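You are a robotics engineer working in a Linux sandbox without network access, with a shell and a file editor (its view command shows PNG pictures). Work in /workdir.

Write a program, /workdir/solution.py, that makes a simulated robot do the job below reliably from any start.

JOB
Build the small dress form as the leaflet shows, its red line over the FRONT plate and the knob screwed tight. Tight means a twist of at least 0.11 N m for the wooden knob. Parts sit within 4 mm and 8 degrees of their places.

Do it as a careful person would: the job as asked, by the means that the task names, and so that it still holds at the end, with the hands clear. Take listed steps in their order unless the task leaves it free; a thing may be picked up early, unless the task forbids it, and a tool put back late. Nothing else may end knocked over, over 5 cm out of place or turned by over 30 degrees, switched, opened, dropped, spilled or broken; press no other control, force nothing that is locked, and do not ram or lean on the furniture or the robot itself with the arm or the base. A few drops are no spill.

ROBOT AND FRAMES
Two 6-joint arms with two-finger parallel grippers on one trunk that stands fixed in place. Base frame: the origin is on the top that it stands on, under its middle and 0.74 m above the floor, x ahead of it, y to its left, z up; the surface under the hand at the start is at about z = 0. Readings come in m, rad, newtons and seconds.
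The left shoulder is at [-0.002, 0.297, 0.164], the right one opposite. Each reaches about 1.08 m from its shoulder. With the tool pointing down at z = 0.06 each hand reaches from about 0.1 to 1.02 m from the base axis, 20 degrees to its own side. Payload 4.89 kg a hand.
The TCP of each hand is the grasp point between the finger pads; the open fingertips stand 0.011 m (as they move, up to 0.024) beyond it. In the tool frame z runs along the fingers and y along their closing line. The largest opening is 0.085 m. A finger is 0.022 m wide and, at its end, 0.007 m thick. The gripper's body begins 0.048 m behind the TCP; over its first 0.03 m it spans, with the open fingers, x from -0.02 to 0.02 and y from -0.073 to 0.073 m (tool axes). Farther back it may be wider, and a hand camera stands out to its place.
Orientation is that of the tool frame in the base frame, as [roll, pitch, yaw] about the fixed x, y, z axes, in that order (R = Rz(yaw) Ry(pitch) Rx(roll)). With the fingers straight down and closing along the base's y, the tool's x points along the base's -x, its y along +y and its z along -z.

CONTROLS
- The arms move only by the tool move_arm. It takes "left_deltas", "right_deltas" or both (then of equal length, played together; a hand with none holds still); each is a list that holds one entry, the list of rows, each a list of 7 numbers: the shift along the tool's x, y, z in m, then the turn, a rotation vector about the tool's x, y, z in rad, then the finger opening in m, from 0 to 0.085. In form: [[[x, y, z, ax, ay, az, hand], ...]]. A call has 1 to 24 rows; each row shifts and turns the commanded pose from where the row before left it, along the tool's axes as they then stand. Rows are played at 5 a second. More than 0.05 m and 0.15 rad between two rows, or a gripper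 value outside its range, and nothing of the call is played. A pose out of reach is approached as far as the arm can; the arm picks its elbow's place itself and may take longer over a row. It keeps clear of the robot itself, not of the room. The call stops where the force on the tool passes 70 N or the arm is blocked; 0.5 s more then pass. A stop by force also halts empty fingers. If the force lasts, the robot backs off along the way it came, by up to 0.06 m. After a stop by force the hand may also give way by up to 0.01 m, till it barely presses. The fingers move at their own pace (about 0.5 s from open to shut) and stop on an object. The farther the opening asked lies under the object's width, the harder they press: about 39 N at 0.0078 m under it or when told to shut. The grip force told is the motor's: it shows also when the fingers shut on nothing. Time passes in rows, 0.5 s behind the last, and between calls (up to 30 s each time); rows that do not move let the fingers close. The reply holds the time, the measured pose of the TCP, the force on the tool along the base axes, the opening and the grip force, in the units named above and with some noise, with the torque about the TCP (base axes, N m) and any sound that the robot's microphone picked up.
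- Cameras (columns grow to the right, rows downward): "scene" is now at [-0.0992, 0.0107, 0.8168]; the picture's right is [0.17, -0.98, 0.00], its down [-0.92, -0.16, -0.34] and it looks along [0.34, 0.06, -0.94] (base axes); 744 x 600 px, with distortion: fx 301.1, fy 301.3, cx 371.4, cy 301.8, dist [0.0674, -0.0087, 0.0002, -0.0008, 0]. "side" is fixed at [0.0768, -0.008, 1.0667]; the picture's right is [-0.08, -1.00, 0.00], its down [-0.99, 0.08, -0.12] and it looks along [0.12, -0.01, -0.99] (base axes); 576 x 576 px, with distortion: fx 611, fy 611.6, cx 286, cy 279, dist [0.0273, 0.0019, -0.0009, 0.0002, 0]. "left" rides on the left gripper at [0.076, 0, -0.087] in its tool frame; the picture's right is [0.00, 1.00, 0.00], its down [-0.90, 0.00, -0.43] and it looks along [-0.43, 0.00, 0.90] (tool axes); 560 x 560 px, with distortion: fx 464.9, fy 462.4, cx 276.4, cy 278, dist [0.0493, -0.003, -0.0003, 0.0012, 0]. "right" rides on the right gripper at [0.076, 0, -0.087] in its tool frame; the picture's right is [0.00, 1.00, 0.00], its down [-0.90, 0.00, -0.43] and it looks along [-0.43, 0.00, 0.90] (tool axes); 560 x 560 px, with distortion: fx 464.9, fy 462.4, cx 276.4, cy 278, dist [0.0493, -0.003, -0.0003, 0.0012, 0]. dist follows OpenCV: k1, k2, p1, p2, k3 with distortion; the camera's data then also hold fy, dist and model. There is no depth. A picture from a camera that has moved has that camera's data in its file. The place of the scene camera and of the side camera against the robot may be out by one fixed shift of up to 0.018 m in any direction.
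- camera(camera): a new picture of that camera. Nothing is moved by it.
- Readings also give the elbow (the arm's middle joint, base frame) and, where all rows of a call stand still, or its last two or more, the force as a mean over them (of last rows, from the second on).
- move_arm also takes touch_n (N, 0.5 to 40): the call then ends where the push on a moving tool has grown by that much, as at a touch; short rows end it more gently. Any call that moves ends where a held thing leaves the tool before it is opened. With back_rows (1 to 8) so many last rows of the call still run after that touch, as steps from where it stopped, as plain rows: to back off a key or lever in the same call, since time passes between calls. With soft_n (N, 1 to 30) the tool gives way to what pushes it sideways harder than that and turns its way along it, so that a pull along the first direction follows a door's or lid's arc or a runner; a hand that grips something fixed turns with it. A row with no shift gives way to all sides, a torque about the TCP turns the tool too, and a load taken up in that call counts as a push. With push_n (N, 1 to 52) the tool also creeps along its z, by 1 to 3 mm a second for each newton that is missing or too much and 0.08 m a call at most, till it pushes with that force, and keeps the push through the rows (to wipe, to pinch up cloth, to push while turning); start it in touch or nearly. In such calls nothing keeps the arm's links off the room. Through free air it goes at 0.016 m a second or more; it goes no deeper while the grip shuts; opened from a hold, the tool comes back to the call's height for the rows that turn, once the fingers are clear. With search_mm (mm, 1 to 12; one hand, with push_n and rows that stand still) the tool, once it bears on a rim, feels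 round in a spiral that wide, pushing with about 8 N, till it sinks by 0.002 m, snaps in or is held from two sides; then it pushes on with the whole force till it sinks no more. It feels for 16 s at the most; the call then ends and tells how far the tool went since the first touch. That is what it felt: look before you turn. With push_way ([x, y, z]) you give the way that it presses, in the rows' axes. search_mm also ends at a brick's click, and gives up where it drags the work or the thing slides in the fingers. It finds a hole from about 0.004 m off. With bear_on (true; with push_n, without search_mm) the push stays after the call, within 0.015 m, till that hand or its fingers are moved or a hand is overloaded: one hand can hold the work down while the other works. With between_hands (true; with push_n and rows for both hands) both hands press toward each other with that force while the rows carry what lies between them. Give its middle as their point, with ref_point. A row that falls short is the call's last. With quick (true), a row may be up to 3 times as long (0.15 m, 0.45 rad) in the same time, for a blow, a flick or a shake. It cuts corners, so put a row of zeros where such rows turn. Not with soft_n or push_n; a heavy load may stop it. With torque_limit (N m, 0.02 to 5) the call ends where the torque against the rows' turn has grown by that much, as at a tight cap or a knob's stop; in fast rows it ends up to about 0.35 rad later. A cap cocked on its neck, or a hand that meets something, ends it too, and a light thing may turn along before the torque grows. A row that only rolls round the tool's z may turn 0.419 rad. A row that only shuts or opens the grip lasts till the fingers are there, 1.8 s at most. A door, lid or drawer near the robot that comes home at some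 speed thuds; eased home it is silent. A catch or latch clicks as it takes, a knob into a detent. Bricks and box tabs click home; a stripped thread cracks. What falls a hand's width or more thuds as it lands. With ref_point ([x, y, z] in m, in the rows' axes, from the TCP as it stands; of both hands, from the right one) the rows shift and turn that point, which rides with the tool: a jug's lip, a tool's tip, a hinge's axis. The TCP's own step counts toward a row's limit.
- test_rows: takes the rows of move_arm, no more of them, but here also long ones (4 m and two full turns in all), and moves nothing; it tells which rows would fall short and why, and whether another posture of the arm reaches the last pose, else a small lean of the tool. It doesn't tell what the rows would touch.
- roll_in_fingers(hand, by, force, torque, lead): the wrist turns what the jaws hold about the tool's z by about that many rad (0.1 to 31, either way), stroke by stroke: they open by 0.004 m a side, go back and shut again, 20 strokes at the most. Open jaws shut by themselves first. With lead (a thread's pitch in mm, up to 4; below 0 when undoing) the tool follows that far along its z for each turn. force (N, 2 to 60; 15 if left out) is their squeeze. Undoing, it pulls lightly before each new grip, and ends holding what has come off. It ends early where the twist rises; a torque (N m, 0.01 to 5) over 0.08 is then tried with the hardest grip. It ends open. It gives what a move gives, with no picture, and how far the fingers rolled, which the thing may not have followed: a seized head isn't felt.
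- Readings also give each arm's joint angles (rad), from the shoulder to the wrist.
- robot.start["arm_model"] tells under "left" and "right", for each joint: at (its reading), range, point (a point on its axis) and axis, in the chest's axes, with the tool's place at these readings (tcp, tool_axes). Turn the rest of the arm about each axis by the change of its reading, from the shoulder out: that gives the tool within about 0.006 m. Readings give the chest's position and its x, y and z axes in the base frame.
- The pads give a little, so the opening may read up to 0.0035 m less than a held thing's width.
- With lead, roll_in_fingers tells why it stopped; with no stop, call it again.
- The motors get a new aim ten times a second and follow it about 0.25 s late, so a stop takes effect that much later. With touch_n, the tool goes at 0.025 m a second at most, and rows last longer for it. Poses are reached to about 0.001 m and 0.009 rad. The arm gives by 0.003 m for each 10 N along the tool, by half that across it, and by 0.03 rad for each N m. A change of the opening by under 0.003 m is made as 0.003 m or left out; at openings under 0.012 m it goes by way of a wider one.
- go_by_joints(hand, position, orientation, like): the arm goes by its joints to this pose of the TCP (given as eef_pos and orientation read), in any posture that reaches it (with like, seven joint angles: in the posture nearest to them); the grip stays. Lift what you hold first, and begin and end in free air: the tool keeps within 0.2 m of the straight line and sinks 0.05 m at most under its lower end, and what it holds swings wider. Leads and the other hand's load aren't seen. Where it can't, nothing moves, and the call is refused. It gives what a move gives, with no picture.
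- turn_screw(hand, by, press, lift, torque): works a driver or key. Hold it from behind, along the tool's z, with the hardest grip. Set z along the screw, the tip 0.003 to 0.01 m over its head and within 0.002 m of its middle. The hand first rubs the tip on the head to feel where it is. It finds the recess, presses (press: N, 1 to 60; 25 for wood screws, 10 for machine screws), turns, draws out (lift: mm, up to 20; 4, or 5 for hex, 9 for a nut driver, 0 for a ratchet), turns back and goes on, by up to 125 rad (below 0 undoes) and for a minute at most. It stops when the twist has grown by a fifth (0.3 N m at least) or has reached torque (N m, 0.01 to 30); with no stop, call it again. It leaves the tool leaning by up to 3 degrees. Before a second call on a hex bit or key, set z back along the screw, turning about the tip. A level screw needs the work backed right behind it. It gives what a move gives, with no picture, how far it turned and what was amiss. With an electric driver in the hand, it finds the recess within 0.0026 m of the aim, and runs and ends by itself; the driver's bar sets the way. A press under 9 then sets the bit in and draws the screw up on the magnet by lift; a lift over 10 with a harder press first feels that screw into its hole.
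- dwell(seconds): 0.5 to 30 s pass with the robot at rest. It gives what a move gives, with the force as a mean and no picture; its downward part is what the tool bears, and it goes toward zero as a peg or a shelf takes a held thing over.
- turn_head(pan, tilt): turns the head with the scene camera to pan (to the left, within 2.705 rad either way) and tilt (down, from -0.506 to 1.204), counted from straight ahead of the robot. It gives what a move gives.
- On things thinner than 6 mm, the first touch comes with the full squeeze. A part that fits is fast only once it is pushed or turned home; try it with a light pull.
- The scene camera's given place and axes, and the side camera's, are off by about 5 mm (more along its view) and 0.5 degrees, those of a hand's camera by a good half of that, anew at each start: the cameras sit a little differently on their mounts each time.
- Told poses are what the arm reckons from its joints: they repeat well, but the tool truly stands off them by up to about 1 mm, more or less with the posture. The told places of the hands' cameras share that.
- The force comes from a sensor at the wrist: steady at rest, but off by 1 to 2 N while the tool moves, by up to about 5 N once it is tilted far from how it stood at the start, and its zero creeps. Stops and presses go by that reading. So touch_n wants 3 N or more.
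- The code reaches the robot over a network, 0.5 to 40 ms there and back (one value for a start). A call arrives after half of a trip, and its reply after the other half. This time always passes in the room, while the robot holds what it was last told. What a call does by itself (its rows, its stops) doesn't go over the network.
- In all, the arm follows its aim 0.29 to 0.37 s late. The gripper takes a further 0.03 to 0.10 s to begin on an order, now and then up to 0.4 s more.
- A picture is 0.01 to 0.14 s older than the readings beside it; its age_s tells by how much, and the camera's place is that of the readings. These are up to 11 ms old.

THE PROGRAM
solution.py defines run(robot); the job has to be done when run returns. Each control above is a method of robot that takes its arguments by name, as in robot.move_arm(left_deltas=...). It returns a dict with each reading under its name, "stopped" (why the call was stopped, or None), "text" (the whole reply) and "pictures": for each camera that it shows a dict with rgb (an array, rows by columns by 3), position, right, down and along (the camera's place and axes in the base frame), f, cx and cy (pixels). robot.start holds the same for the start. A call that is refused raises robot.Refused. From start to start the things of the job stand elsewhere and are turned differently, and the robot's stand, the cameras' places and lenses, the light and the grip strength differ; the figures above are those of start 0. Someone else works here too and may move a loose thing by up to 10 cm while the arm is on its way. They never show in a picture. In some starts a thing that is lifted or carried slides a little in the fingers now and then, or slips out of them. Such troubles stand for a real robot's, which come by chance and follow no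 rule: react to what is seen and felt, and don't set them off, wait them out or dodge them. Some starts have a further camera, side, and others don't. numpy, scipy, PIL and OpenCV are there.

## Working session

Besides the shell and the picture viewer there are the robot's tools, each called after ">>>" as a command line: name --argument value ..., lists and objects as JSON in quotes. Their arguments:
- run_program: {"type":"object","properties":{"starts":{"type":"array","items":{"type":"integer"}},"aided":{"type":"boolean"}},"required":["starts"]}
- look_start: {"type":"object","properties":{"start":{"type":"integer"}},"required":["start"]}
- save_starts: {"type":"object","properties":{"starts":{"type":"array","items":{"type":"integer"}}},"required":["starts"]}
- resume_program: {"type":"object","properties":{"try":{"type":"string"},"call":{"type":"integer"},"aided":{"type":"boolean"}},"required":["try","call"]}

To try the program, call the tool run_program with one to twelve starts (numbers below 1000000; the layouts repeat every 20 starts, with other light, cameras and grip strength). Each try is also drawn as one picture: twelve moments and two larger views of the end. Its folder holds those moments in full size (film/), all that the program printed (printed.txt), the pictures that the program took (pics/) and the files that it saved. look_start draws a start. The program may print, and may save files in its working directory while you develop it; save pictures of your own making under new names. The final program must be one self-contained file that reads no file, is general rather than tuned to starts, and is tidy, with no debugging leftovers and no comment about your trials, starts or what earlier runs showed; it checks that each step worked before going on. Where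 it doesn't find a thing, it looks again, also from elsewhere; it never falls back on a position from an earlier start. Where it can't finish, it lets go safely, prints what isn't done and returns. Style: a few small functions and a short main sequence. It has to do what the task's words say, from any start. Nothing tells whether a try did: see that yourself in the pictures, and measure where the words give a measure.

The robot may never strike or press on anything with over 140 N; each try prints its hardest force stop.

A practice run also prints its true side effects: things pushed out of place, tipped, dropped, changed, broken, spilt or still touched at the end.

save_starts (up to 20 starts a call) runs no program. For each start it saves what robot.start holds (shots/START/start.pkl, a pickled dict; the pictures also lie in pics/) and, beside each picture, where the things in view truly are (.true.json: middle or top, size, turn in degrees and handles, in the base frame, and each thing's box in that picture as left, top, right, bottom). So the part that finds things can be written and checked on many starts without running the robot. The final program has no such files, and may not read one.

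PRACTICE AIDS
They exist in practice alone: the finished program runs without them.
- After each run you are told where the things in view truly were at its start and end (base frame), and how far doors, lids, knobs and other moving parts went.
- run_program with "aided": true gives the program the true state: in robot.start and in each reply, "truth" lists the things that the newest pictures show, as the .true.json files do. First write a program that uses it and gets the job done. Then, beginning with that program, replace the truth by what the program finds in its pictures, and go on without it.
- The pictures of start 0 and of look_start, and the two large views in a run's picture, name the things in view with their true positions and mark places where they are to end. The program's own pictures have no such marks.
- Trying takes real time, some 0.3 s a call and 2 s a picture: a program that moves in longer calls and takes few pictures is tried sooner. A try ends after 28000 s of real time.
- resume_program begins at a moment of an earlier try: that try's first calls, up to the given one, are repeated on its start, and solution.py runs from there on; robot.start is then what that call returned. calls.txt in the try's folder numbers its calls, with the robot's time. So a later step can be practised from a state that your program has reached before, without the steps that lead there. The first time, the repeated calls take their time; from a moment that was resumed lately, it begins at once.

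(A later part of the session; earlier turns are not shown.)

```bash
cd /workdir/dev; cat src/a_geometry.py src/c_arms.py src/e_rig.py
```

```text
"""Builds the small dress form: pole, dish, column, hip, waist, bust, neck plate, knob and the two arms.

Every thing is found by fitting the outline of its shape to pictures from a hand camera. Poses are 4 x 4 matrices;
a thing's own frame has z up and its front toward -y. One hand works at a time while the other is parked.
"""
from dataclasses import dataclass
from functools import cache

import cv2
import numpy as np
from numpy.linalg import inv, norm
from scipy.spatial import cKDTree
from scipy.spatial.transform import Rotation

MM = 0.001
PI = np.pi
UP = np.array([0.0, 0.0, 1.0])


class Mishap(Exception):
    """A step did not go as planned."""


class Defeat(Exception):
    """The job can't be finished."""


# ------------------------------------------------------------------------------------------------------------ poses

def shift(x=0.0, y=0.0, z=0.0):
    offset = np.stack(np.broadcast_arrays(x, y, z), -1)
    pose = np.zeros(offset.shape[:-1] + (4, 4)) + np.eye(4)
    pose[..., :3, 3] = offset
    return pose


def turn(axis, angle):
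    i, j = {"x": (1, 2), "y": (2, 0), "z": (0, 1)}[axis]
    pose = np.zeros(np.shape(angle) + (4, 4)) + np.eye(4)
    pose[..., i, i] = pose[..., j, j] = np.cos(angle)
    pose[..., j, i], pose[..., i, j] = np.sin(angle), -np.sin(angle)
    return pose


def from_twist(twist):
    """The pose for a shift followed by a rotation vector."""
    pose = shift(*twist.T[:3])
    pose[..., :3, :3] = Rotation.from_rotvec(twist[..., 3:]).as_matrix()
    return pose


def to_twist(pose):
    return np.r_[pose[:3, 3], Rotation.from_matrix(pose[:3, :3]).as_rotvec()]


def between(start, end, step, angle=0.12):
    """Poses along the straight way from start to end, the end included."""
    twist = to_twist(inv(start) @ end)
    count = max(1, int(np.ceil(max(norm(twist[:3]) / step, norm(twist[3:]) / angle))))
    return [start @ from_twist(twist * (k + 1) / count) for k in range(count)]


def placed(pose, points):
    return points @ pose[:3, :3].T + pose[:3, 3]


def placed_in_each(poses, points):
    return points @ poses[:, :3, :3].transpose(0, 2, 1) + poses[:, None, :3, 3]


def unit(vectors):
    return vectors / (norm(vectors, axis=-1, keepdims=True) + 1e-12)


# ------------------------------------------------------------------------------------- the arms and their clearance

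HANDS = ("right", "left")
MIRROR = {"right": np.eye(4), "left": np.diag([1.0, -1, 1, 1])}
SHOULDER = shift(0.06, -0.42, 0.164)
LIMITS = np.array([[-2.967, 2.967], [-1.658, 1.954], [0.035, 2.862], [-1.151, 4.764], [0.3, 2.84], [-3.054, 3.054]])
PARKED = {"right": np.array([1.5, -0.08, 0.32, 0.24, 1.57, 0]), "left": np.array([1.4, -0.4, 0.9, 0.5, 1.57, 0])}
DOWN = turn("y", PI)
CAMERA_LEAN = 0.4433
CAMERA = shift(0.076, 0, -0.087) @ turn("y", -CAMERA_LEAN) @ turn("z", PI / 2)
WIDEST = 0.085


def link_poses(hand, joints):
    """The poses of the four links and of the tool, for each row of joint angles."""
    q = np.atleast_2d(joints).T
    links = [MIRROR[hand] @ SHOULDER @ turn("z", q[0])]
    links.append(links[-1] @ shift(0, 0.138, 0) @ turn("y", q[1]))
    links.append(links[-1] @ shift(0, -0.131, 0.425) @ turn("y", q[2]))
    links.append(links[-1] @ shift(0, 0.127, 0.392) @ turn("y", -q[3]))
    wrist = links[-1] @ shift(x=0.1) @ turn("x", PI / 2 - q[4]) @ turn("z", -q[5])
    return links + [wrist @ DOWN @ shift(z=0.242) @ MIRROR[hand]]


def joints_for(hand, tools, margin=(0.14, 0.14, 0.09, 0.14, 0.14, 0.14)):
    """Joint angles with the elbow up for each tool pose; nan where they do not keep the margin to their limits."""
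    wrist = inv(SHOULDER) @ MIRROR[hand] @ np.reshape(tools, (-1, 4, 4)) @ MIRROR[hand] @ shift(z=-0.242) @ DOWN
    x, y, z = wrist[:, :3, 3].T
    with np.errstate(invalid="ignore"):
        pan = np.arctan2(y, x) - np.arcsin(0.134 / np.hypot(x, y))
        w = turn("z", -pan) @ wrist
        pitch = np.arctan2(w[:, 0, 2], w[:, 2, 2])
        out, up = w[:, 0, 3] - 0.1 * np.cos(pitch), z + 0.1 * np.sin(pitch)
        elbow = np.arccos((out ** 2 + up ** 2 - 0.425 ** 2 - 0.392 ** 2) / (2 * 0.425 * 0.392))
        lift = np.arctan2(out, up) - np.arctan2(0.392 * np.sin(elbow), 0.425 + 0.392 * np.cos(elbow))
        q = np.c_[pan, lift, elbow, lift + elbow - pitch, np.arccos(-w[:, 1, 2]), -np.arctan2(w[:, 1, 0], w[:, 1, 1])]
        q = (q - LIMITS.mean(1) + PI) % (2 * PI) - PI + LIMITS.mean(1)
        q[~((q > LIMITS[:, 0] + margin) & (q < LIMITS[:, 1] - margin)).all(1)] = np.nan
    return q


def pointing(heading, tilt):
    """The tool pointing down, then tilted about its closing line; a tilt above zero raises the camera."""
    return turn("z", heading) @ turn("y", tilt) @ DOWN


def beads(start, end, radius, count):
    """A row of spheres: centres and radii."""
    return np.c_[np.linspace(start, end, count), np.zeros(count) + radius]


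LINKS = [np.r_[beads((0, 0, -0.15), (0, 0, 0.015), np.linspace(0.083, 0.063, 5), 5),
               beads((0, 0.04, 0), (0, 0.15, 0), 0.064, 4)],
         np.r_[beads((0, 0, 0.05), (0, 0, 0.375), [0.06, 0.05] + [0.046] * 5 + [0.05, 0.06], 9),
               beads((0, 0.012, 0.425), (0, -0.125, 0.425), 0.063, 5)],
         np.r_[beads((0, 0, 0.05), (0, 0, 0.36), [0.055] + [0.041] * 9, 10),
               beads((0, -0.018, 0.392), (0, 0.09, 0.392), 0.043, 5)],
         beads((-0.022, 0, 0), (0.07, 0, 0), 0.043, 5)]
BASE, UPPER_ARM, FOREARM, WRIST, HAND = slice(0, 5), slice(0, 16), slice(16, 36), slice(36, None), slice(46, None)


def tip_reach(gap):
    """How far the fingertips stand beyond the TCP at this opening."""
    return 0.011 + 0.0572 * (np.sqrt(1 - ((gap / 2 - 0.0051) / 0.0572) ** 2) - 0.757)


@cache
def hand_beads(gap, leeway=0.0):
    """The wrist, the camera, the fingers and the casing on the back; the leeway thins the last two for close work."""
    tip, y = tip_reach(gap), gap / 2
    crank = np.arccos((y - 0.0055) / 0.0575) - 0.99
    knuckle, follower = np.array([0, 0.0306 + 0.0317 * np.cos(crank), 0.0317 * np.sin(crank) - 0.0835]), (0, y, tip)
    finger = np.concatenate(
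        [beads((x, y + 0.0035, tip - 0.004), (x, y + 0.0035, tip - 0.032), 0.0035, 5) for x in (-0.007, 0, 0.007)]
        + [beads((-0.0095, y + 0.002, tip - 0.0015), (0.0095, y + 0.002, tip - 0.0015), 0.0015, 2)]
        + [beads((x, 0.013, -0.0775), np.add(follower, (x, 0.008, -0.044)), 0.008, 4) for x in (-0.011, 0.011)]
        + [beads(knuckle, np.add(follower, (0, 0.025, -0.051)), 0.0075, 5), beads((0, 0.04, -0.08), knuckle, 0.008, 2),
           beads(np.add(follower, (0, 0.009, -0.02)), np.add(follower, (0, 0.016, -0.042)), 0.007, 3)])
    casing = np.concatenate([beads((-0.049, -0.01, z), (-0.049, 0.01, z), 0.005, 3) for z in (-0.087, -0.102, -0.117)])
    slim = np.r_[finger, finger * [1, -1, 1, 1], casing] - [0, 0, 0, leeway]
    return np.r_[beads((0, 0, -0.265), (0, 0, -0.115), np.linspace(0.043, 0.039, 7), 7),
                 beads((0, -0.018, -0.068), (0, 0.018, -0.068), 0.021, 3),
                 beads((0, -0.012, -0.09), (0, 0.012, -0.09), 0.03, 2),
                 beads((0.04, 0, -0.115), (0.066, 0, -0.108), 0.01, 3),
                 beads((0.083, -0.004, -0.102), (0.083, 0.004, -0.102), 0.021, 2), slim]


def part_beads(name, pose):
    rows = []
    for place, (a, b, c) in SOLIDS[kind(name)]:
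        radius = min(a, b or a, c, 0.012)
        spans = [np.linspace(radius - s, s - radius, int(s / radius + 0.99)) for s in (a, b or a, c)]
        centres = np.stack(np.meshgrid(*spans), -1).reshape(-1, 3)
        rows.append(np.c_[placed(pose @ place, centres), radius + 0 * centres[:, 0]])
    return np.concatenate(rows)


def arm_beads(hand, joints, on_tool):
    groups = LINKS + [on_tool]
    centres = [placed_in_each(poses, group[:, :3]) for poses, group in zip(link_poses(hand, joints), groups)]
    return np.concatenate(centres, 1), np.concatenate(groups)[:, 3]


def gap_to_solids(centres, radii, solids, enough=0.06):
    """For each set of beads the least gap to the solids."""
    least = np.full(len(centres), enough)
    low, high = centres.min(0) - (radii + enough)[:, None], centres.max(0) + (radii + enough)[:, None]
    for pose, (a, b, c) in solids:
        extent = abs(pose[:3, :3]) @ [a, b or a, c]
        near = ((low < pose[:3, 3] + extent) & (high > pose[:3, 3] - extent)).all(1)
        if near.any():
            x, y, z = abs(pose[:3, :3].T @ (centres[:, near].reshape(-1, 3) - pose[:3, 3]).T)
            out = np.array([x - a, y - b, z - c] if b else [np.hypot(x, y) - a, z - c])
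            gaps = np.sqrt((np.maximum(out, 0) ** 2).sum(0)) + np.minimum(out.max(0), 0)
            least = np.minimum(least, (gaps.reshape(len(centres), -1) - radii[near]).min(1))
    return least


def gap_to_beads(centres, radii, others, other_radii, enough=0.06):
    reach = (radii[:, None] + other_radii + enough)[..., None]
    near = (centres.min(0)[:, None] < others.max(0) + reach) & (centres.max(0)[:, None] > others.min(0) - reach)
    i, j = np.nonzero(near.all(-1))
    return (norm(centres[:, i] - others[:, j], axis=2) - radii[i] - other_radii[j]).min(1, initial=enough)


def clearance(hand, joints, on_tool, solids, resting=PARKED):
    """For each row of joint angles the least gap to the solids, the room and the robot, the other arm resting."""
    joints = np.atleast_2d(joints)
    least, valid = np.full(len(joints), -1.0), ~np.isnan(joints).any(1)
    if valid.any():
        other = HANDS[1 - HANDS.index(hand)]
        c, r = arm_beads(hand, joints[valid], on_tool)
        moving = c[:, BASE.stop:], r[BASE.stop:]
        to_robot = [gap_to_beads(c, r, *arm_beads(other, resting[other], hand_beads(WIDEST))) - 0.024,
                    gap_to_beads(c[:, WRIST], r[WRIST], c[:, UPPER_ARM], r[UPPER_ARM]) - 0.02,
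                    gap_to_beads(c[:, HAND], r[HAND], c[:, FOREARM], r[FOREARM]) - 0.012,
                    gap_to_solids(*moving, MAST) - 0.008]
        least[valid] = np.min(to_robot + [gap_to_solids(*moving, ROOM + solids)], 0)
    return least


def joint_line(start, end, step=0.03):
    return np.linspace(start, end, int(abs(end - start).max() / step) + 2)


def find_way(is_free, start, end, tries=2500):
    """Joint angles to pass from start to end, by growing a random tree from each of them; None if there is no way."""
    rng = np.random.default_rng(0)
    low = np.maximum(np.minimum(start, end) - 0.8, LIMITS[:, 0] + 0.1)
    high = np.minimum(np.maximum(start, end) + 0.8, LIMITS[:, 1] - 0.1)

    def is_open(a, b):
        return is_free(joint_line(a, b, 0.2)) and is_free(joint_line(a, b))

    def grow(branches, goal, reach):
        branch = min(branches, key=lambda b: abs(b[-1] - goal) @ [3, 3, 2, 1, 1, 0.5])
        node = branch[-1] + (goal - branch[-1]) * min(1, reach / (abs(goal - branch[-1]).max() + 1e-9))
        if is_open(branch[-1], node):
            branches.append(branch + [node])
            return True
        return False

    if is_open(start, end):
        return [start, end]
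    trees = [[start]], [[end]]
    for k in range(tries):
        this, other = trees[k % 2], trees[1 - k % 2]
        if grow(this, rng.uniform(low, high), rng.choice([0.15, 0.5])) and grow(other, this[-1][-1], 9):
            way = trees[0][-1] + trees[1][-1][-2::-1]
            way = [q for a, b in zip(way, way[1:]) for q in joint_line(a, b, 0.4)[:-1]] + [end]
            for _ in range(50):
                i, j = sorted(rng.integers(0, len(way), 2))
                if j > i + 1 and is_open(way[i], way[j]):
                    way = way[:i + 1] + way[j:]
            return way
    return None



# ------------------------------------------------------------------------------------- the robot and what it knows

WIDE, NARROW = 0.0095, 0.004
PLAY = {WIDE: 0.016, NARROW: 0.009}     # by margin: how much wider than a part the fingers open


class Rig:
    """The robot with its working hand, and what is known of the things."""

    def __init__(self, robot):
        self.robot, self.now, self.hand = robot, robot.start, HANDS[0]
        self.openings = dict.fromkeys(HANDS, WIDEST)
        self.corrections = {}   # of the cameras on their mounts
        self.poses = {}         # of the things that stand or lie somewhere
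        self.held = {}          # the part in the hand, with its pose in the tool frame
        self.lost = {}          # the last known poses of parts that are not there any more
        self.former = {}        # the poses from which parts have been taken
        self.shunned = []       # the tool poses of grips that have failed
        self.done = {}          # the parts that are built in, with their poses in the foot's frame
        self.loads = {"leaflet": {}, **{board: on_pegs(board) for board in PEGS}, "foot": self.done}
        self.unseen = []        # the space that has not been looked into
        self.is_tight = False   # the knob
        self.margin = WIDE      # that the arm is to keep in gripping
        self.whim, self.random = 0, np.random.default_rng(0)    # after a mishap the choices are varied

    def reading(self, name):
        return np.array(self.now[f"{self.hand}_{name}"])

    @property
    def joints(self):
        return {hand: np.delete(self.now[f"{hand}_joint angles"], 2) for hand in HANDS}

    @property
    def gap(self):
        return float(self.reading("finger_gap"))

    @property
    def tool(self):
        pose = shift(*self.reading("eef_pos"))
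        pose[:3, :3] = Rotation.from_euler("xyz", self.reading("orientation")).as_matrix()
        return pose

    def solids(self, without=()):
        return [(pose @ place, size) for name, pose in self.poses.items() if name not in without
                for place, size in SOLIDS[kind(name)]]

    def place(self, carrier, pose):
        """Notes where the leaflet, a board or the foot is, and with it all that it carries."""
        self.poses.update({carrier: pose, **{name: pose @ place for name, place in self.loads[carrier].items()}})

    def laden(self, carrier):
        return sum((shape_of(name).moved(place) for name, place in self.loads[carrier].items()), shape_of(carrier))

    def remove(self, name):
        """Notes that a part has left its place, and gives the pose that it had."""
        for load in self.loads.values():
            load.pop(name, None)
        self.former[name] = self.poses.pop(name)
        return self.former[name]

    def on_tool(self):
        return np.concatenate([hand_beads(self.gap)] + [part_beads(*held) for held in self.held.items()])

    def play(self, poses, **options):
        """Takes the tool through the poses, five a second; tells why it stopped short, if it did."""
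        rows = [[*to_twist(inv(a) @ b).tolist(), self.openings[self.hand]] for a, b in zip([self.tool] + poses, poses)]
        for first in range(0, len(rows), 24):
            self.now = self.robot.move_arm(**{f"{self.hand}_deltas": [rows[first:first + 24]]}, **options)
            if self.held and ("left the tool" in str(self.now["stopped"]) or self.gap < self.openings[self.hand] + 0.004):
                name, in_tool = self.held.popitem()
                self.lost[name] = self.tool @ in_tool
                raise Mishap("it slipped out of the fingers")
            if self.now["stopped"]:
                return self.now["stopped"]
        return None

    def slide(self, goal, step=0.015):
        """Goes straight to the goal and comes to rest."""
        if self.play(between(self.tool, goal, step) + [goal]):
            raise Mishap("the hand was stopped on its way")

    def feel(self, goal, step=0.001, force=8, **options):
        """Goes straight toward the goal; tells whether a touch ended that."""
        return bool(self.play(between(self.tool, goal, step, 0.02), touch_n=force, **options))

    def load(self):
        """The downward force on the resting tool."""
        self.now = self.robot.dwell(seconds=0.5)
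        return -self.reading("force")[2]

    def set_opening(self, opening):
        opening = float(np.clip(opening, 0, WIDEST))
        if opening != self.openings[self.hand]:
            self.openings[self.hand] = opening
            self.play([self.tool] * 2)

    def travel(self, goal):
        """Goes to these joint angles by a way that is clear of everything known."""
        start, around = self.joints[self.hand], (self.on_tool(), self.solids() + self.unseen, self.joints)
        at_ends = clearance(self.hand, [start, goal], *around)

        def is_free(joints):
            near_ends = at_ends - 0.002 + 0.05 * abs(joints[:, None] - [start, goal]).max(2)
            return (clearance(self.hand, joints, *around) > np.minimum(near_ends.min(1), 0.018)).all()

        way = find_way(is_free, start, goal) if at_ends[1] > 0 else None
        log("travel", self.hand, goal, at_ends, way and len(way))
        if way is None:
            raise Mishap("there is no free way for the arm")
        joints = np.concatenate([joint_line(a, b, 0.004) for a, b in zip(way, way[1:])])
        tools = link_poses(self.hand, joints)[-1]
        turns = Rotation.from_matrix(tools[:-1, :3, :3].transpose(0, 2, 1) @ tools[1:, :3, :3]).magnitude()
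        times = np.max([norm(np.diff(tools[:, :3, 3], axis=0), axis=1) / 0.035, turns / 0.125,
                        abs(np.diff(joints, axis=0)).max(1) / 0.125], 0).cumsum()
        stopped = self.play(list(tools[1:][np.diff(np.floor(times), prepend=0) > 0]) + [tools[-1]] * 3)
        if stopped or abs(self.joints[self.hand] - goal).max() > 0.08:
            raise Mishap("the arm did not get where it was sent")

    def reach(self, tool):
        self.travel(joints_for(self.hand, tool, 0.03)[0])

    def has_room(self, tools):
        return clearance(self.hand, joints_for(self.hand, tools), self.on_tool(), self.solids()) > 0.012

    def park(self):
        self.travel(PARKED[self.hand])

    def use(self, hand):
        if hand != self.hand:
            self.park()
            self.hand = hand

    def screens(self, tool):
        things = {**self.poses, **{name: tool @ in_tool for name, in_tool in self.held.items()}}
        return {"fingers": placed(tool, finger_faces(self.gap)),
                **{name: placed(pose, shape_of(name).faces) for name, pose in things.items()}}

    def snap(self):
        picture = self.robot.camera(camera=self.hand)["pictures"][self.hand]
        pose = shift(*picture["position"])
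        pose[:3, :3] = Rotation.from_matrix(np.c_[picture["right"], picture["down"], picture["along"]]).as_matrix()
        return View(picture, pose @ self.corrections.get(self.hand, np.eye(4)), self.screens(self.tool))

    def vantage(self, hand, point, distance, slants, taken, without):
        """The cost and the joint angles of the handiest pose from which a hand's camera has the point in sight."""
        headings, slant = (np.radians(a).ravel() for a in np.meshgrid(range(0, 360, 20), slants))
        cameras = pointing(headings, CAMERA_LEAN - slant) @ CAMERA
        cameras[:, :3, 3] = point - distance * cameras[:, :3, 2]
        joints = joints_for(hand, cameras @ inv(CAMERA))
        on_tool = self.on_tool() if self.held else np.concatenate([hand_beads(gap) for gap in (0.02, 0.05, WIDEST)])
        room = clearance(hand, joints, on_tool, self.solids() + self.unseen)
        sight = point - cameras[:, None, :3, 2] * np.linspace(0.03, distance, 12)[:, None]
        hidden = gap_to_solids(sight, np.zeros(12), self.solids(without) + MAST, 0.02)
        costs = abs(joints - (self.joints if hand == self.hand else PARKED)[hand]).max(1) + 3 * (hand != self.hand)
        costs += 2 * abs(slant - slant[0]) - 30 * np.minimum(room, 0.04) - 200 * hidden
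        costs += self.whim * self.random.random(len(costs))
        for view in taken:
            costs += 10 * np.maximum(cameras[:, :3, 2] @ view.pose[:3, 2] - 0.8, 0) / 0.2
        costs = np.where((room > 0.016) & (hidden > 0), costs, np.inf)
        return costs.min(), joints[costs.argmin()]

    def look_at(self, point, distance, count=1, slants=(0, 14, -15, 28), hands=HANDS, through=()):
        """Up to so many views of the point from about that far, from different sides; slants in degrees from above."""
        views = []
        for _ in range(count):
            for extra in (0, 0.06, 0.14):
                offers = {hand: self.vantage(hand, point, distance + extra, slants, views, through)
                          for hand in ([self.hand] if self.held else hands)}
                hand = min(offers, key=lambda h: offers[h][0])
                if offers[hand][0] < np.inf:
                    self.use(hand)
                    self.travel(offers[hand][1])
                    self.set_opening(self.openings[hand] if self.held else WIDEST)
                    views.append(self.snap())
                    break
        if not views:
            raise Mishap("there is no room to look")
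        return views
```

```bash
cd /workdir/dev; cat src/f_plan.py src/h_job.py
```

```text
# ------------------------------------------------------------------------------------------ choosing how to hold

@dataclass
class Part:
    base: str           # what it goes onto
    seat: float         # its height there, in mm
    depth: float        # how far it slides to get there
    turns: int          # in how many ways it fits
    lowest: float       # how far down on it the fingers usually come
    headings: tuple     # of the tool in its frame, in degrees: the pads lie on flats
    tilts: tuple        # of the tool, the best first
    holds: tuple        # the heights at which it can be held in any other way


SQUARE, ROUND, SIDEWAYS = (0, 180, 90, 270), tuple(np.arange(16) * 22.5 + 11.25), (0, 180)
BESIDE_POLE = (-36, -31, -45, -22, 65, 55, 0, 15, -12, 30)
PARTS = {
    "pole": Part("foot", 13, 24, 4, 100, SQUARE, (-35, -45), (95, 125, 155)),
    "dish": Part("pole", 24, 222, 4, -1, ROUND, (-37, -45, 0), (-2, 8, 16)),
    "column": Part("pole", 29, 217, 4, 14, ROUND, (-37, -45, 0), (21,)),
    "hip": Part("pole", 71, 175, 1, 5, SIDEWAYS, BESIDE_POLE, (20, 35, 50)),
    "waist": Part("pole", 121, 125, 1, 7, SIDEWAYS, BESIDE_POLE, (14,)),
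    "bust": Part("pole", 149, 97, 1, 62, SQUARE + ROUND, (0, -12), (12, 26, 75)),
    "neck plate": Part("pole", 225, 21, 4, 2, ROUND, (0, -12), (-6, -2, 5, 12, 16)),
    "knob": Part("pole", 235, 11, 6, 6, ROUND, (0,), (14, 19)),
    "arm": Part("bust", 56.3, 17.5, 2, -28, (165, 195, 15, 345), (0, 15, -15, 30, -30), (-20, -50, -75)),
}
ASIDE = {-31: -7, -22: -9, 55: 8}       # by tilt: how far beside the bore the fingers hold, to clear the pole
STANDING = ("dish", "column", "hip", "waist", "bust", "neck plate", "knob")
BACK, LIFT, HOVER = 0.05, 0.045, 0.06


def usual_holds(name):
    """Where the pads are, in the part's frame, to take it upright from above, and what each way costs."""
    part = PARTS[name]
    for rank, tilt in enumerate(part.tilts):
        for heading in part.headings:
            on_shoulders = name == "bust" and heading not in SIDEWAYS
            height = part.lowest + 4 * on_shoulders + 11 * abs(np.sin(np.radians(tilt))) + 9 * np.cos(np.radians(tilt))
            hook_side = np.cos(np.radians(heading)) if name == "arm" else 0
            aside = ASIDE.get(tilt, 0) + 6 * hook_side      # the pads must not pinch the hook's bracket
            pads = turn("z", np.radians(heading)) @ shift(aside * MM, 0, height * MM) @ pointing(0, np.radians(tilt))
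            yield pads, rank + 3 * (hook_side > 0) + 5 * on_shoulders


def other_holds(name):
    """Ways to hold the part from any side, with the pads more or less far over it."""
    part = PARTS[name]
    for heading in {"arm": range(15, 360, 30), "hip": SQUARE, "waist": SQUARE, "bust": SQUARE}.get(name, part.headings):
        for tilt in range(-180, 180, 15):
            for height in part.holds:
                for short in (0, 5, 9, 14):
                    pads = shift(z=height * MM) @ pointing(*np.radians([heading, tilt])) @ shift(z=-short * MM)
                    yield pads, 20 + short
    for heading in range(0, 360, 15) if name in STANDING else ():
        for short in (0, 0.35, 0.6):
            between_ends = shift(*middle(name, np.eye(4))) @ turn("z", np.radians(heading)) @ turn("x", PI / 2)
            yield between_ends @ shift(z=-short * abs(surface(name)[:, 0]).max()), 30 + 10 * short


def span_between(points, pads, margin=0.0):
    """How far the points reach toward the one and the other pad."""
    x, y, z = placed(inv(pads), points).T
    inside = y[(abs(x) < 0.011 + margin) & (z > -0.028 - margin) & (z < 0.009 + margin)]
    return np.array([inside.min(initial=1), inside.max(initial=-1)])


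@cache
def grips(name):
    """The poses of the tool in the part's frame by which it can be held, the widths and the costs."""
    points, rows = surface(name), []
    tree = cKDTree(points)
    for pads, cost in [*usual_holds(name), *other_holds(name)]:
        span = span_between(points, pads)
        width = round(span[1] - span[0], 3)
        if 0.008 < width < WIDEST - 0.006:
            tool = pads @ shift(0, span.mean(), 0.009 - tip_reach(width))
            taper = np.diff(span_between(points, pads, 0.002) - span_between(points, pads, -0.003))[0]
            hand = hand_beads(width + 0.002)
            if cost < 20 or taper < 0.005 and (tree.query(placed(tool, hand[:, :3]))[0] > hand[:, 3] - 0.001).all():
                rows.append((tool, width, cost + 1000 * taper * (cost >= 20)))
    return [np.array(column) for column in zip(*rows)]


def room_for(rig, hand, name, tools, widths, rise):
    """For each tool pose the room that the arm has in coming there from behind and in rising from it."""
    tools = np.array(tools)
    stations = [tools @ shift(z=-BACK), tools] + [shift(z=z) @ tools for z in np.linspace(0, rise, 4)[1:]]
    joints = joints_for(hand, np.stack(stations, 1)).reshape(len(tools), -1, 6)
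    for failed in rig.shunned:
        joints[norm((tools - failed) * [0.04, 0.04, 0.04, 1], axis=(1, 2)) < 0.025] = np.nan
    solids, room = rig.solids(without=[name]), np.zeros(len(tools))
    for i in np.nonzero(abs(np.diff(joints, axis=1)).max((1, 2)) < 0.7)[0]:
        openings = widths[i], min(widths[i] + PLAY[rig.margin], WIDEST)
        gaps = clearance(hand, joints[i], np.concatenate([hand_beads(g, 0.85 * rig.margin) for g in openings]), solids)
        room[i] = (gaps.min() > rig.margin) * np.minimum(gaps, 0.03).mean()
    return room


def rise_from(rig, name, pose):
    """How far a part has to be lifted from this pose to be free."""
    return LIFT if seat_under(rig, name, pose, 0.012) is None else PARTS[kind(name)].depth * MM + HOVER


def is_handy(name, pose):
    """Which grips on the part in this pose come from above and stay off the table."""
    tools, widths, _ = grips(kind(name))
    x, y, z, height = (pose @ tools)[:, 2].T
    tips = height + z * tip_reach(widths) - 0.011 * abs(x) - (widths + PLAY[WIDE]) / 2 * abs(y)
    return (z < 0.1) & (abs(y) < 0.6) & (tips > 0.001) & (height - 0.115 * z > 0.05)


def merits(rig, name, pose, among):
    """By hand and grip, how well the part can be taken from this pose or brought to it; zero where it can't."""
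    tools, widths, costs = grips(kind(name))
    tools, table = pose @ tools, np.zeros((len(HANDS), len(tools)))
    for row, hand, chosen in zip(table, HANDS, (among + table > 0) & is_handy(name, pose)):
        if chosen.any():
            row[chosen] = room_for(rig, hand, name, tools[chosen], widths[chosen], rise_from(rig, name, pose))
    return table * 0.95 ** costs


def seats(rig, name):
    """The poses, in the frame of its base, in which the part may end."""
    part = PARTS[kind(name)]
    poses = turn("z", np.arange(part.turns) * 2 * PI / part.turns) @ shift(z=part.seat * MM)
    if kind(name) == "arm":
        taken = [seat[0, 3] for other, seat in rig.done.items() if kind(other) == "arm"]
        return [pose for pose in poses @ shift(x=58.4 * MM) if all(pose[0, 3] * x < 0 for x in taken)]
    return list(poses)


def base_of(rig, name):
    return rig.poses[PARTS[kind(name)].base]


def seat_under(rig, name, pose, within):
    """The seat that lies under this pose and is turned most like it, if there is one."""
    offsets = [(pose - base_of(rig, name) @ seat, seat) for seat in seats(rig, name)]
    near = [(norm(off[:3, :3]), seat) for off, seat in offsets if norm(off[:2, 3]) < within and off[2, 3] > -0.03]
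    return min(near, key=lambda item: item[0], default=(0, None))[1]


def free_places(rig, name, rests):
    """Poses, in no order, in which the part could rest on the bare table."""
    for k, (x, y, yaw) in enumerate(rig.random.uniform([0.12, -0.42, 0], [0.45, 0.42, 2 * PI], (1200, 3))):
        pose = shift(x, y) @ turn("z", yaw) @ rests[k % len(rests)]
        part = part_beads(name, pose)
        if gap_to_solids(part[None, :, :3], part[:, 3], rig.solids(without=[name]) + MAST)[0] > 0.02:
            yield pose


def stopovers(rig, name, taking, rests, onward):
    """Some free places to which the part can be brought, and from which one of the onward grips can take it."""
    rests = [rest for rest in rests if (taking * is_handy(name, rest)).any() and (onward * is_handy(name, rest)).any()]
    offers = []
    for place in free_places(rig, name, rests) if rests else ():
        table = taking * merits(rig, name, place, taking)
        if table.any():
            table *= (onward * merits(rig, name, place, onward)).max()
        if table.any():
            offers.append((table, place, False))
        if len(offers) == 10:
            break
    return offers


def options(rig, name):
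    """Lists of offers, the most direct first: merits by hand and grip, where to go, and whether that is the seat."""
    pose, usual = rig.poses[name], grips(kind(name))[2] < 20

    def putting(among):
        return [(merits(rig, name, base_of(rig, name) @ seat, among), seat) for seat in seats(rig, name)]

    def seating(among):
        return np.max([table for table, _ in putting(among)], 0)

    for among in (usual, ~usual):
        taking = merits(rig, name, pose, among)
        if among is usual or name not in STANDING:
            yield [(taking * table, seat, True) for table, seat in putting(taking)]
        if name in STANDING:
            yield stopovers(rig, name, taking, [np.eye(4)], seating(usual))
    onward, sides = is_handy(name, np.eye(4)) if name in STANDING else seating(True), on_its_side(name)
    for rests in (sides, [lying(name, 90, roll) for roll in (90, 270)], [resting(name, pose)]):
        yield stopovers(rig, name, taking, rests, onward)
    before = [handy for handy in (is_handy(name, rest) for rest in sides) if (onward * handy).any()]
    yield stopovers(rig, name, taking, sides, np.any(before, 0))
    yield stopovers(rig, name, taking, [resting(name, pose)], is_handy(name, pose))


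def plan(rig, name):
    """The hand, the number of the grip, where to go and whether that is the seat; None if no grip suits."""
    for rig.margin in (WIDE, NARROW):
        for offers in options(rig, name):
            table = np.array([offer[0] * [[1 + 0.1 * (hand == rig.hand)] for hand in HANDS] for offer in offers])
            log("plan", name, len(offers), (table > 0).sum())
            if table.any():
                table *= 1 + rig.whim * rig.random.random(table.shape)
                offer, hand, grip = np.unravel_index(np.argmax(table), table.shape)
                return HANDS[hand], grip, *offers[offer][1:]
    rig.shunned.clear()
    return None


def ways_out(rig, name):
    """Clear shifts of the part along the table, first those that take it to the most open places."""
    pose, solids, ways = rig.poses[name], rig.solids(without=[name]) + MAST, []
    points, over = placed(pose, surface(name))[::5], middle(name, pose) + np.linspace(0.02, 0.2, 7)[:, None] * UP
    for angle, length in rig.random.uniform([0, 0.025], [2 * PI, 0.08], (150, 2)):
        way = length * np.array([np.cos(angle), np.sin(angle), 0])
        gaps = gap_to_solids(points + np.linspace(0 * way, way, 9)[:, None] + 0.004 * UP, 0 * points[:, 0], solids)
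        if gaps.min() > min(gaps[0], 0) - 0.002 and (way[0] > 0 or over[0, 0] + way[0] > 0.06):
            ways.append((gaps[-1] + gap_to_solids((over + way)[:, None], np.zeros(1), solids, 0.1).mean(), way))
    return [way for _, way in sorted(ways, key=lambda item: -item[0])]


def strokes(rig, name, way):
    """Some pairs of tool poses between which the shut fingers, leaning this way and that, shift the part so."""
    pose, fingers = rig.poses[name], hand_beads(0.0)
    own, span = [(pose @ place, size) for place, size in SOLIDS[kind(name)]], np.ptp(surface(name)[:, 2])
    for along, high, heading, tilt, roll in rig.random.random((60, 5)):
        point = middle(name, pose) + (along - 0.5) * (span > 0.1) * span * pose[:3, 2] + (high - 0.5) * 0.01 * UP
        tool = pointing(2 * PI * heading, 1.25 * tilt) @ turn("z", 2 * PI * roll) @ shift(z=-tip_reach(0.0))
        tools = shift(*(point - np.arange(0, 0.08, 0.003)[:, None] * unit(way)).T) @ tool
        for start in tools[gap_to_solids(placed_in_each(tools, fingers[:, :3]), fingers[:, 3], own) > 0.003][:1]:
            yield start, shift(*way + 0.005 * unit(way)) @ start


def plan_push(rig, name):
    """The hand and the stroke by which a part can be pushed out of a tight place."""
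    solids, fingers = rig.solids(without=[name]), hand_beads(0.0, 0.85 * NARROW)
    for way in ways_out(rig, name):
        for start, end in strokes(rig, name, way):
            path = [start @ shift(z=-BACK), start @ shift(z=-BACK / 2), start, *between(start, end, 0.015)]
            for hand in HANDS:
                joints = joints_for(hand, path + [end @ shift(z=-BACK)])
                if abs(np.diff(joints, axis=0)).max() < 0.7 and clearance(hand, joints, fingers, solids).min() > NARROW:
                    return hand, start, end
    raise Mishap("the fingers can neither grip nor push it")

# ---------------------------------------------------------------------------------------------------------- the job

STEPS = ("pole", "dish", "column", "hip", "waist", "bust", "neck plate", "knob", "first arm", "second arm")
NUDGES = [(0, 0), (0, 0), (1.2, 0), (-1.2, 0), (0, 1.2), (0, -1.2), (2.5, 0), (-2.5, 0)]
TWISTS = np.radians([0, 5, -5, 10, -10, 15, -15])
TIGHT = 0.15
TRIES = 14


def withdraw(rig):
    """Opens the fingers a little and backs away."""
    rig.held.clear()
    rig.set_opening(rig.gap + PLAY[rig.margin])
    rig.feel(rig.tool @ shift(z=-BACK), 0.005, 10)


def grasp(rig, name, hand, grip):
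    """Shuts the fingers on the part; gives the load that the empty hand reads in this attitude."""
    in_part, width = (column[grip] for column in grips(kind(name))[:2])
    log("take", name, hand, to_twist(in_part) * 1000, width)
    rig.shunned.append(rig.poses[name] @ in_part)
    rig.use(hand)
    rig.set_opening(width + PLAY[rig.margin])
    rig.reach(rig.poses[name] @ in_part @ shift(z=-BACK))
    if not relocate(rig, [rig.snap()], name, ON_TABLE / 2, SEEN - 0.1 * rig.whim):
        raise Mishap("it is not where it was")
    tare = rig.load()
    rig.feel(rig.poses[name] @ in_part, 0.004, 7)
    if (inv(rig.tool) @ rig.poses[name] @ in_part)[2, 3] > 0.004:
        log("short by", to_twist(inv(rig.tool) @ rig.poses[name] @ in_part) * 1000)
        rig.feel(rig.tool @ shift(z=-BACK), 0.005, 10)
        raise Mishap("the fingers met something")
    rig.set_opening(width - 0.012)
    log("gap", rig.gap, rig.reading("grasp_force"), rig.reading("force"))
    if abs(rig.gap - width) > 0.005:
        withdraw(rig)
        raise Mishap("the fingers missed it")
    rig.shunned.pop()
    return tare


def lift(rig, name, tare):
    """Lifts the part clear, further if it slides in the fingers; puts it back if anything comes with it."""
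    gripped, pose = rig.tool, rig.remove(name)
    clear = pose[2, 3] + rise_from(rig, name, pose)
    rig.held[name] = inv(gripped) @ pose
    if kind(name) == "arm" and pose[2, 2] > 0.99:
        rig.slide(pose @ inv(HANGING) @ inv(rig.held[name]))
    for height in (pose[2, 3] + 0.01, clear, clear, clear):
        rise = height - (rig.tool @ rig.held[name])[2, 3]
        if rise < 0.005:
            break
        touched = rig.feel(shift(z=rise) @ rig.tool, 0.004, 15)
        weight = rig.load() - tare
        log("lifted", name, rig.gap, weight)
        if touched or weight > (1.9 if kind(name) == "arm" else 3.2):
            rig.feel(gripped, 0.002, 15)
            rig.poses[name] = pose
            withdraw(rig)
            raise Mishap("it did not come free")
        if height == clear:
            locate_in_hand(rig, rig.snap(), name)


def set_down(rig, name, place):
    rig.reach(shift(z=LIFT) @ place @ inv(rig.held[name]))
    locate_in_hand(rig, rig.snap(), name)
    rig.feel(shift(z=0.008) @ place @ inv(rig.held[name]), 0.004)
    touched = rig.feel(shift(z=-0.008) @ place @ inv(rig.held[name]), force=5)
    log("set down", touched, to_twist(inv(place) @ rig.tool @ rig.held[name]) * 1000)
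    rig.poses[name] = shift(z=place[2, 3] - (rig.tool @ rig.held[name])[2, 3]) @ rig.tool @ rig.held[name]
    withdraw(rig)


def push_free(rig, name):
    """Pushes a part that lies where it can't be gripped a little way along the table."""
    hand, start, end = plan_push(rig, name)
    log("push", name, hand, to_twist(start) * 1000, (end - start)[:3, 3] * 1000)
    rig.use(hand)
    rig.set_opening(0)
    rig.reach(start @ shift(z=-BACK))
    if not rig.feel(start, 0.003, 5):
        rig.feel(end, 0.003, 5)
        rig.poses[name] = shift(*(rig.tool - start)[:2, 3]) @ rig.poses[name]
    rig.feel(rig.tool @ shift(z=-BACK), 0.005, 10)


def tool_over(rig, name, seat, height, x=0.0, y=0.0, twist=0.0):
    """The pose of the tool that holds the part so high over its seat, nudged and twisted."""
    return base_of(rig, name) @ seat @ shift(x * MM, y * MM, height) @ turn("z", twist) @ inv(rig.held[name])


def height_over(rig, name, seat):
    return (inv(base_of(rig, name) @ seat) @ rig.tool @ rig.held[name])[2, 3]


def peep_at(rig, base, above):
    """A pose of the tool beside this one from which the camera sees most of the base past the held part."""
    angles = np.arange(8) * PI / 4
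    tools = np.concatenate([above[None]] + [shift(r * np.cos(angles), r * np.sin(angles)) @ above for r in (0.04, 0.07)])
    lens = rig.snap().picture
    seen = [len(outline(View(lens, tool @ CAMERA, rig.screens(tool)), base, rig.poses[base])[0]) for tool in tools]
    log("peep", np.array(seen), rig.has_room(tools) * 1)
    return tools[np.argmax(np.minimum(seen, 0.8 * max(seen)) * rig.has_room(tools))]


def aim(rig, name, seat):
    """Brings the part over its seat, looking at both on the way."""
    part, views = PARTS[kind(name)], []
    rig.reach(peep_at(rig, part.base, tool_over(rig, name, seat, part.depth * MM + HOVER)))
    for is_last in (False, True):
        if is_last:
            rig.reach(tool_over(rig, name, seat, part.depth * MM + 0.035))
            rig.feel(tool_over(rig, name, seat, part.depth * MM + 0.012), 0.005)
        views.append(rig.snap())
        locate_in_hand(rig, views[-1], name)
        locate_base(rig, views, part.base)


def hand_passes_pole(rig, name, seat):
    """Whether the hand, as it now holds the part, stays off the pole all the way down."""
    heights = np.arange(0, PARTS[kind(name)].depth, 2) * MM
    tools, hand = shift(z=heights) @ seat @ inv(rig.held[name]), hand_beads(rig.gap)
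    return gap_to_solids(placed_in_each(tools, hand[:, :3]), hand[:, 3], SOLIDS["pole"]).min() > 0.001


def start_onto(rig, name, seat, nudge):
    """Feels whether the part goes onto its base; where it only catches part of the way, tries small twists."""
    depth = PARTS[kind(name)].depth * MM
    for twist in TWISTS:
        rig.feel(tool_over(rig, name, seat, min(height_over(rig, name, seat), depth) + 0.004, *nudge, twist), 0.003)
        touched = rig.feel(tool_over(rig, name, seat, max(depth - 0.018, 0.003), *nudge, twist), force=6)
        height = height_over(rig, name, seat)
        log("try", nudge, twist, touched, height * 1000, rig.reading("force"))
        if not touched or height < (depth - 0.0015 if name == "knob" else 0.004):
            rig.held[name] = rig.held[name] @ turn("z", -twist)
            return True
        if height > depth - 0.004:
            break
    return False


def slide_home(rig, name, seat):
    """Lowers the part, giving way to its base; tells whether something bears it then."""
    if height_over(rig, name, seat) > 0.01:
        rig.feel(tool_over(rig, name, seat, 0.005), 0.004, 12, soft_n=2)
    touched = height_over(rig, name, seat) > 0.012 or rig.feel(tool_over(rig, name, seat, -0.006))
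    log("seat", height_over(rig, name, seat) * 1000, rig.reading("force"))
    return touched or height_over(rig, name, seat) > -0.0045


def screw_tight(rig, seat):
    """Turns the knob, which is between the fingers and on its stud, till it is tight, and lets go."""
    rig.held.clear()
    rig.poses["knob"] = base_of(rig, "knob") @ seat
    for _ in range(5):
        rig.now = rig.robot.roll_in_fingers(hand=rig.hand, by=20, force=30, torque=TIGHT, lead=1.25)
        log("rolled", rig.now.get("fingers rolled"), rig.now["stopped"], rig.tool[:3, 3] * 1000)
        rig.is_tight = "torque asked for" in str(rig.now["stopped"])
        if rig.now["stopped"]:
            break
    withdraw(rig)


def put_on(rig, name, seat):
    """Puts the held part into its seat and lets go."""
    for nudge in NUDGES:
        aim(rig, name, seat)
        if PARTS[kind(name)].base == "pole" and not hand_passes_pole(rig, name, seat):
            rig.feel(tool_over(rig, name, seat, PARTS[kind(name)].depth * MM + HOVER), 0.005)
            raise Mishap("it has slid in the fingers")
        if start_onto(rig, name, seat, nudge):
            if name == "knob":
                return screw_tight(rig, seat)
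            if slide_home(rig, name, seat):
                rig.poses[name] = settled(name, base_of(rig, name) @ seat)
                return withdraw(rig)
        rig.feel(tool_over(rig, name, seat, PARTS[kind(name)].depth * MM + 0.015), 0.004, 20, soft_n=2)
    raise Mishap("it would not go on")


def put_aside(rig, name):
    """Lays the held part on a free place of the table: as flat as the hand can get it there."""
    flat = [np.eye(4)] * 24 * (name in STANDING) + on_its_side(name)
    for rests in [flat] + [[lying(name, tilt, roll) for roll in range(0, 360, 15)] for tilt in (80, 65, 45)]:
        for place in free_places(rig, name, rests):
            if room_for(rig, rig.hand, name, [place @ inv(rig.held[name])], [rig.gap], LIFT)[0]:
                return set_down(rig, name, place)
    raise Mishap("there is no room to put it down")


def bring(rig, name):
    """Takes the part a stage on: to its seat, or to a place on the table where a better grip is to be had."""
    if rig.held:
        put_aside(rig, name)
        follow(rig, "foot")
    find(rig, name)
    seat = seat_under(rig, name, rig.poses[name], 0.006)
    if not (choice := plan(rig, name)):
        return push_free(rig, name)
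    hand, grip, end, is_seat = choice
    tare = grasp(rig, name, hand, grip)
    if name == "knob" and seat is not None:
        return screw_tight(rig, seat)
    lift(rig, name, tare)
    return put_on(rig, name, end) if is_seat else set_down(rig, name, end)


def is_built_in(rig, name):
    """If the part was last known over a seat, looks whether it sits there, and if so counts it as built in."""
    last = rig.poses.get(name, rig.lost.get(name))
    seat = None if rig.held else seat_under(rig, name, last, 0.03)
    if seat is None:
        return False
    place = rig.done.get(PARTS[kind(name)].base, np.eye(4)) @ settled(name, seat)
    if not is_seated(rig, name, rig.poses["foot"] @ place) or name == "knob" and not rig.is_tight:
        return False
    rig.done[name] = shift(*place[:3, 3]) if name == "pole" else place
    rig.poses[name] = nominal(rig, name)
    return True


def build_in(rig, name):
    """Brings one part into its place, by as many tries as it takes, within reason."""
    rig.whim, trouble = 0, "it does not sit in its place"
    rig.done.pop(name, None)
    for _ in range(TRIES):
        try:
            if is_built_in(rig, name):
                return
            bring(rig, name)
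        except (Mishap, rig.robot.Refused) as mishap:
            rig.whim, trouble = 1, mishap
            log("MISHAP", mishap)
            if name in rig.lost and rig.gap < WIDEST - 0.005:
                withdraw(rig)
    raise Defeat(f"no way to build in the {name}: {trouble}")


def finish(rig):
    """Puts down what is still held and parks the hand."""
    try:
        for name in list(rig.held):
            put_aside(rig, name)
        rig.park()
    except (Mishap, rig.robot.Refused) as mishap:
        print(f"The hand could not be parked: {mishap}.")


def run(robot):
    rig = Rig(robot)
    try:
        clear_the_view(rig)
        survey(rig)
        for name in (*STEPS, "first arm"):      # the first arm is checked again once the second hangs
            log("=====", name, rig.now["time"])
            build_in(rig, name)
    except (Defeat, Mishap, robot.Refused) as trouble:
        print(f"Stopped: {trouble}. Not done: {', '.join(name for name in STEPS if name not in rig.done)}.")
    finish(rig)
```

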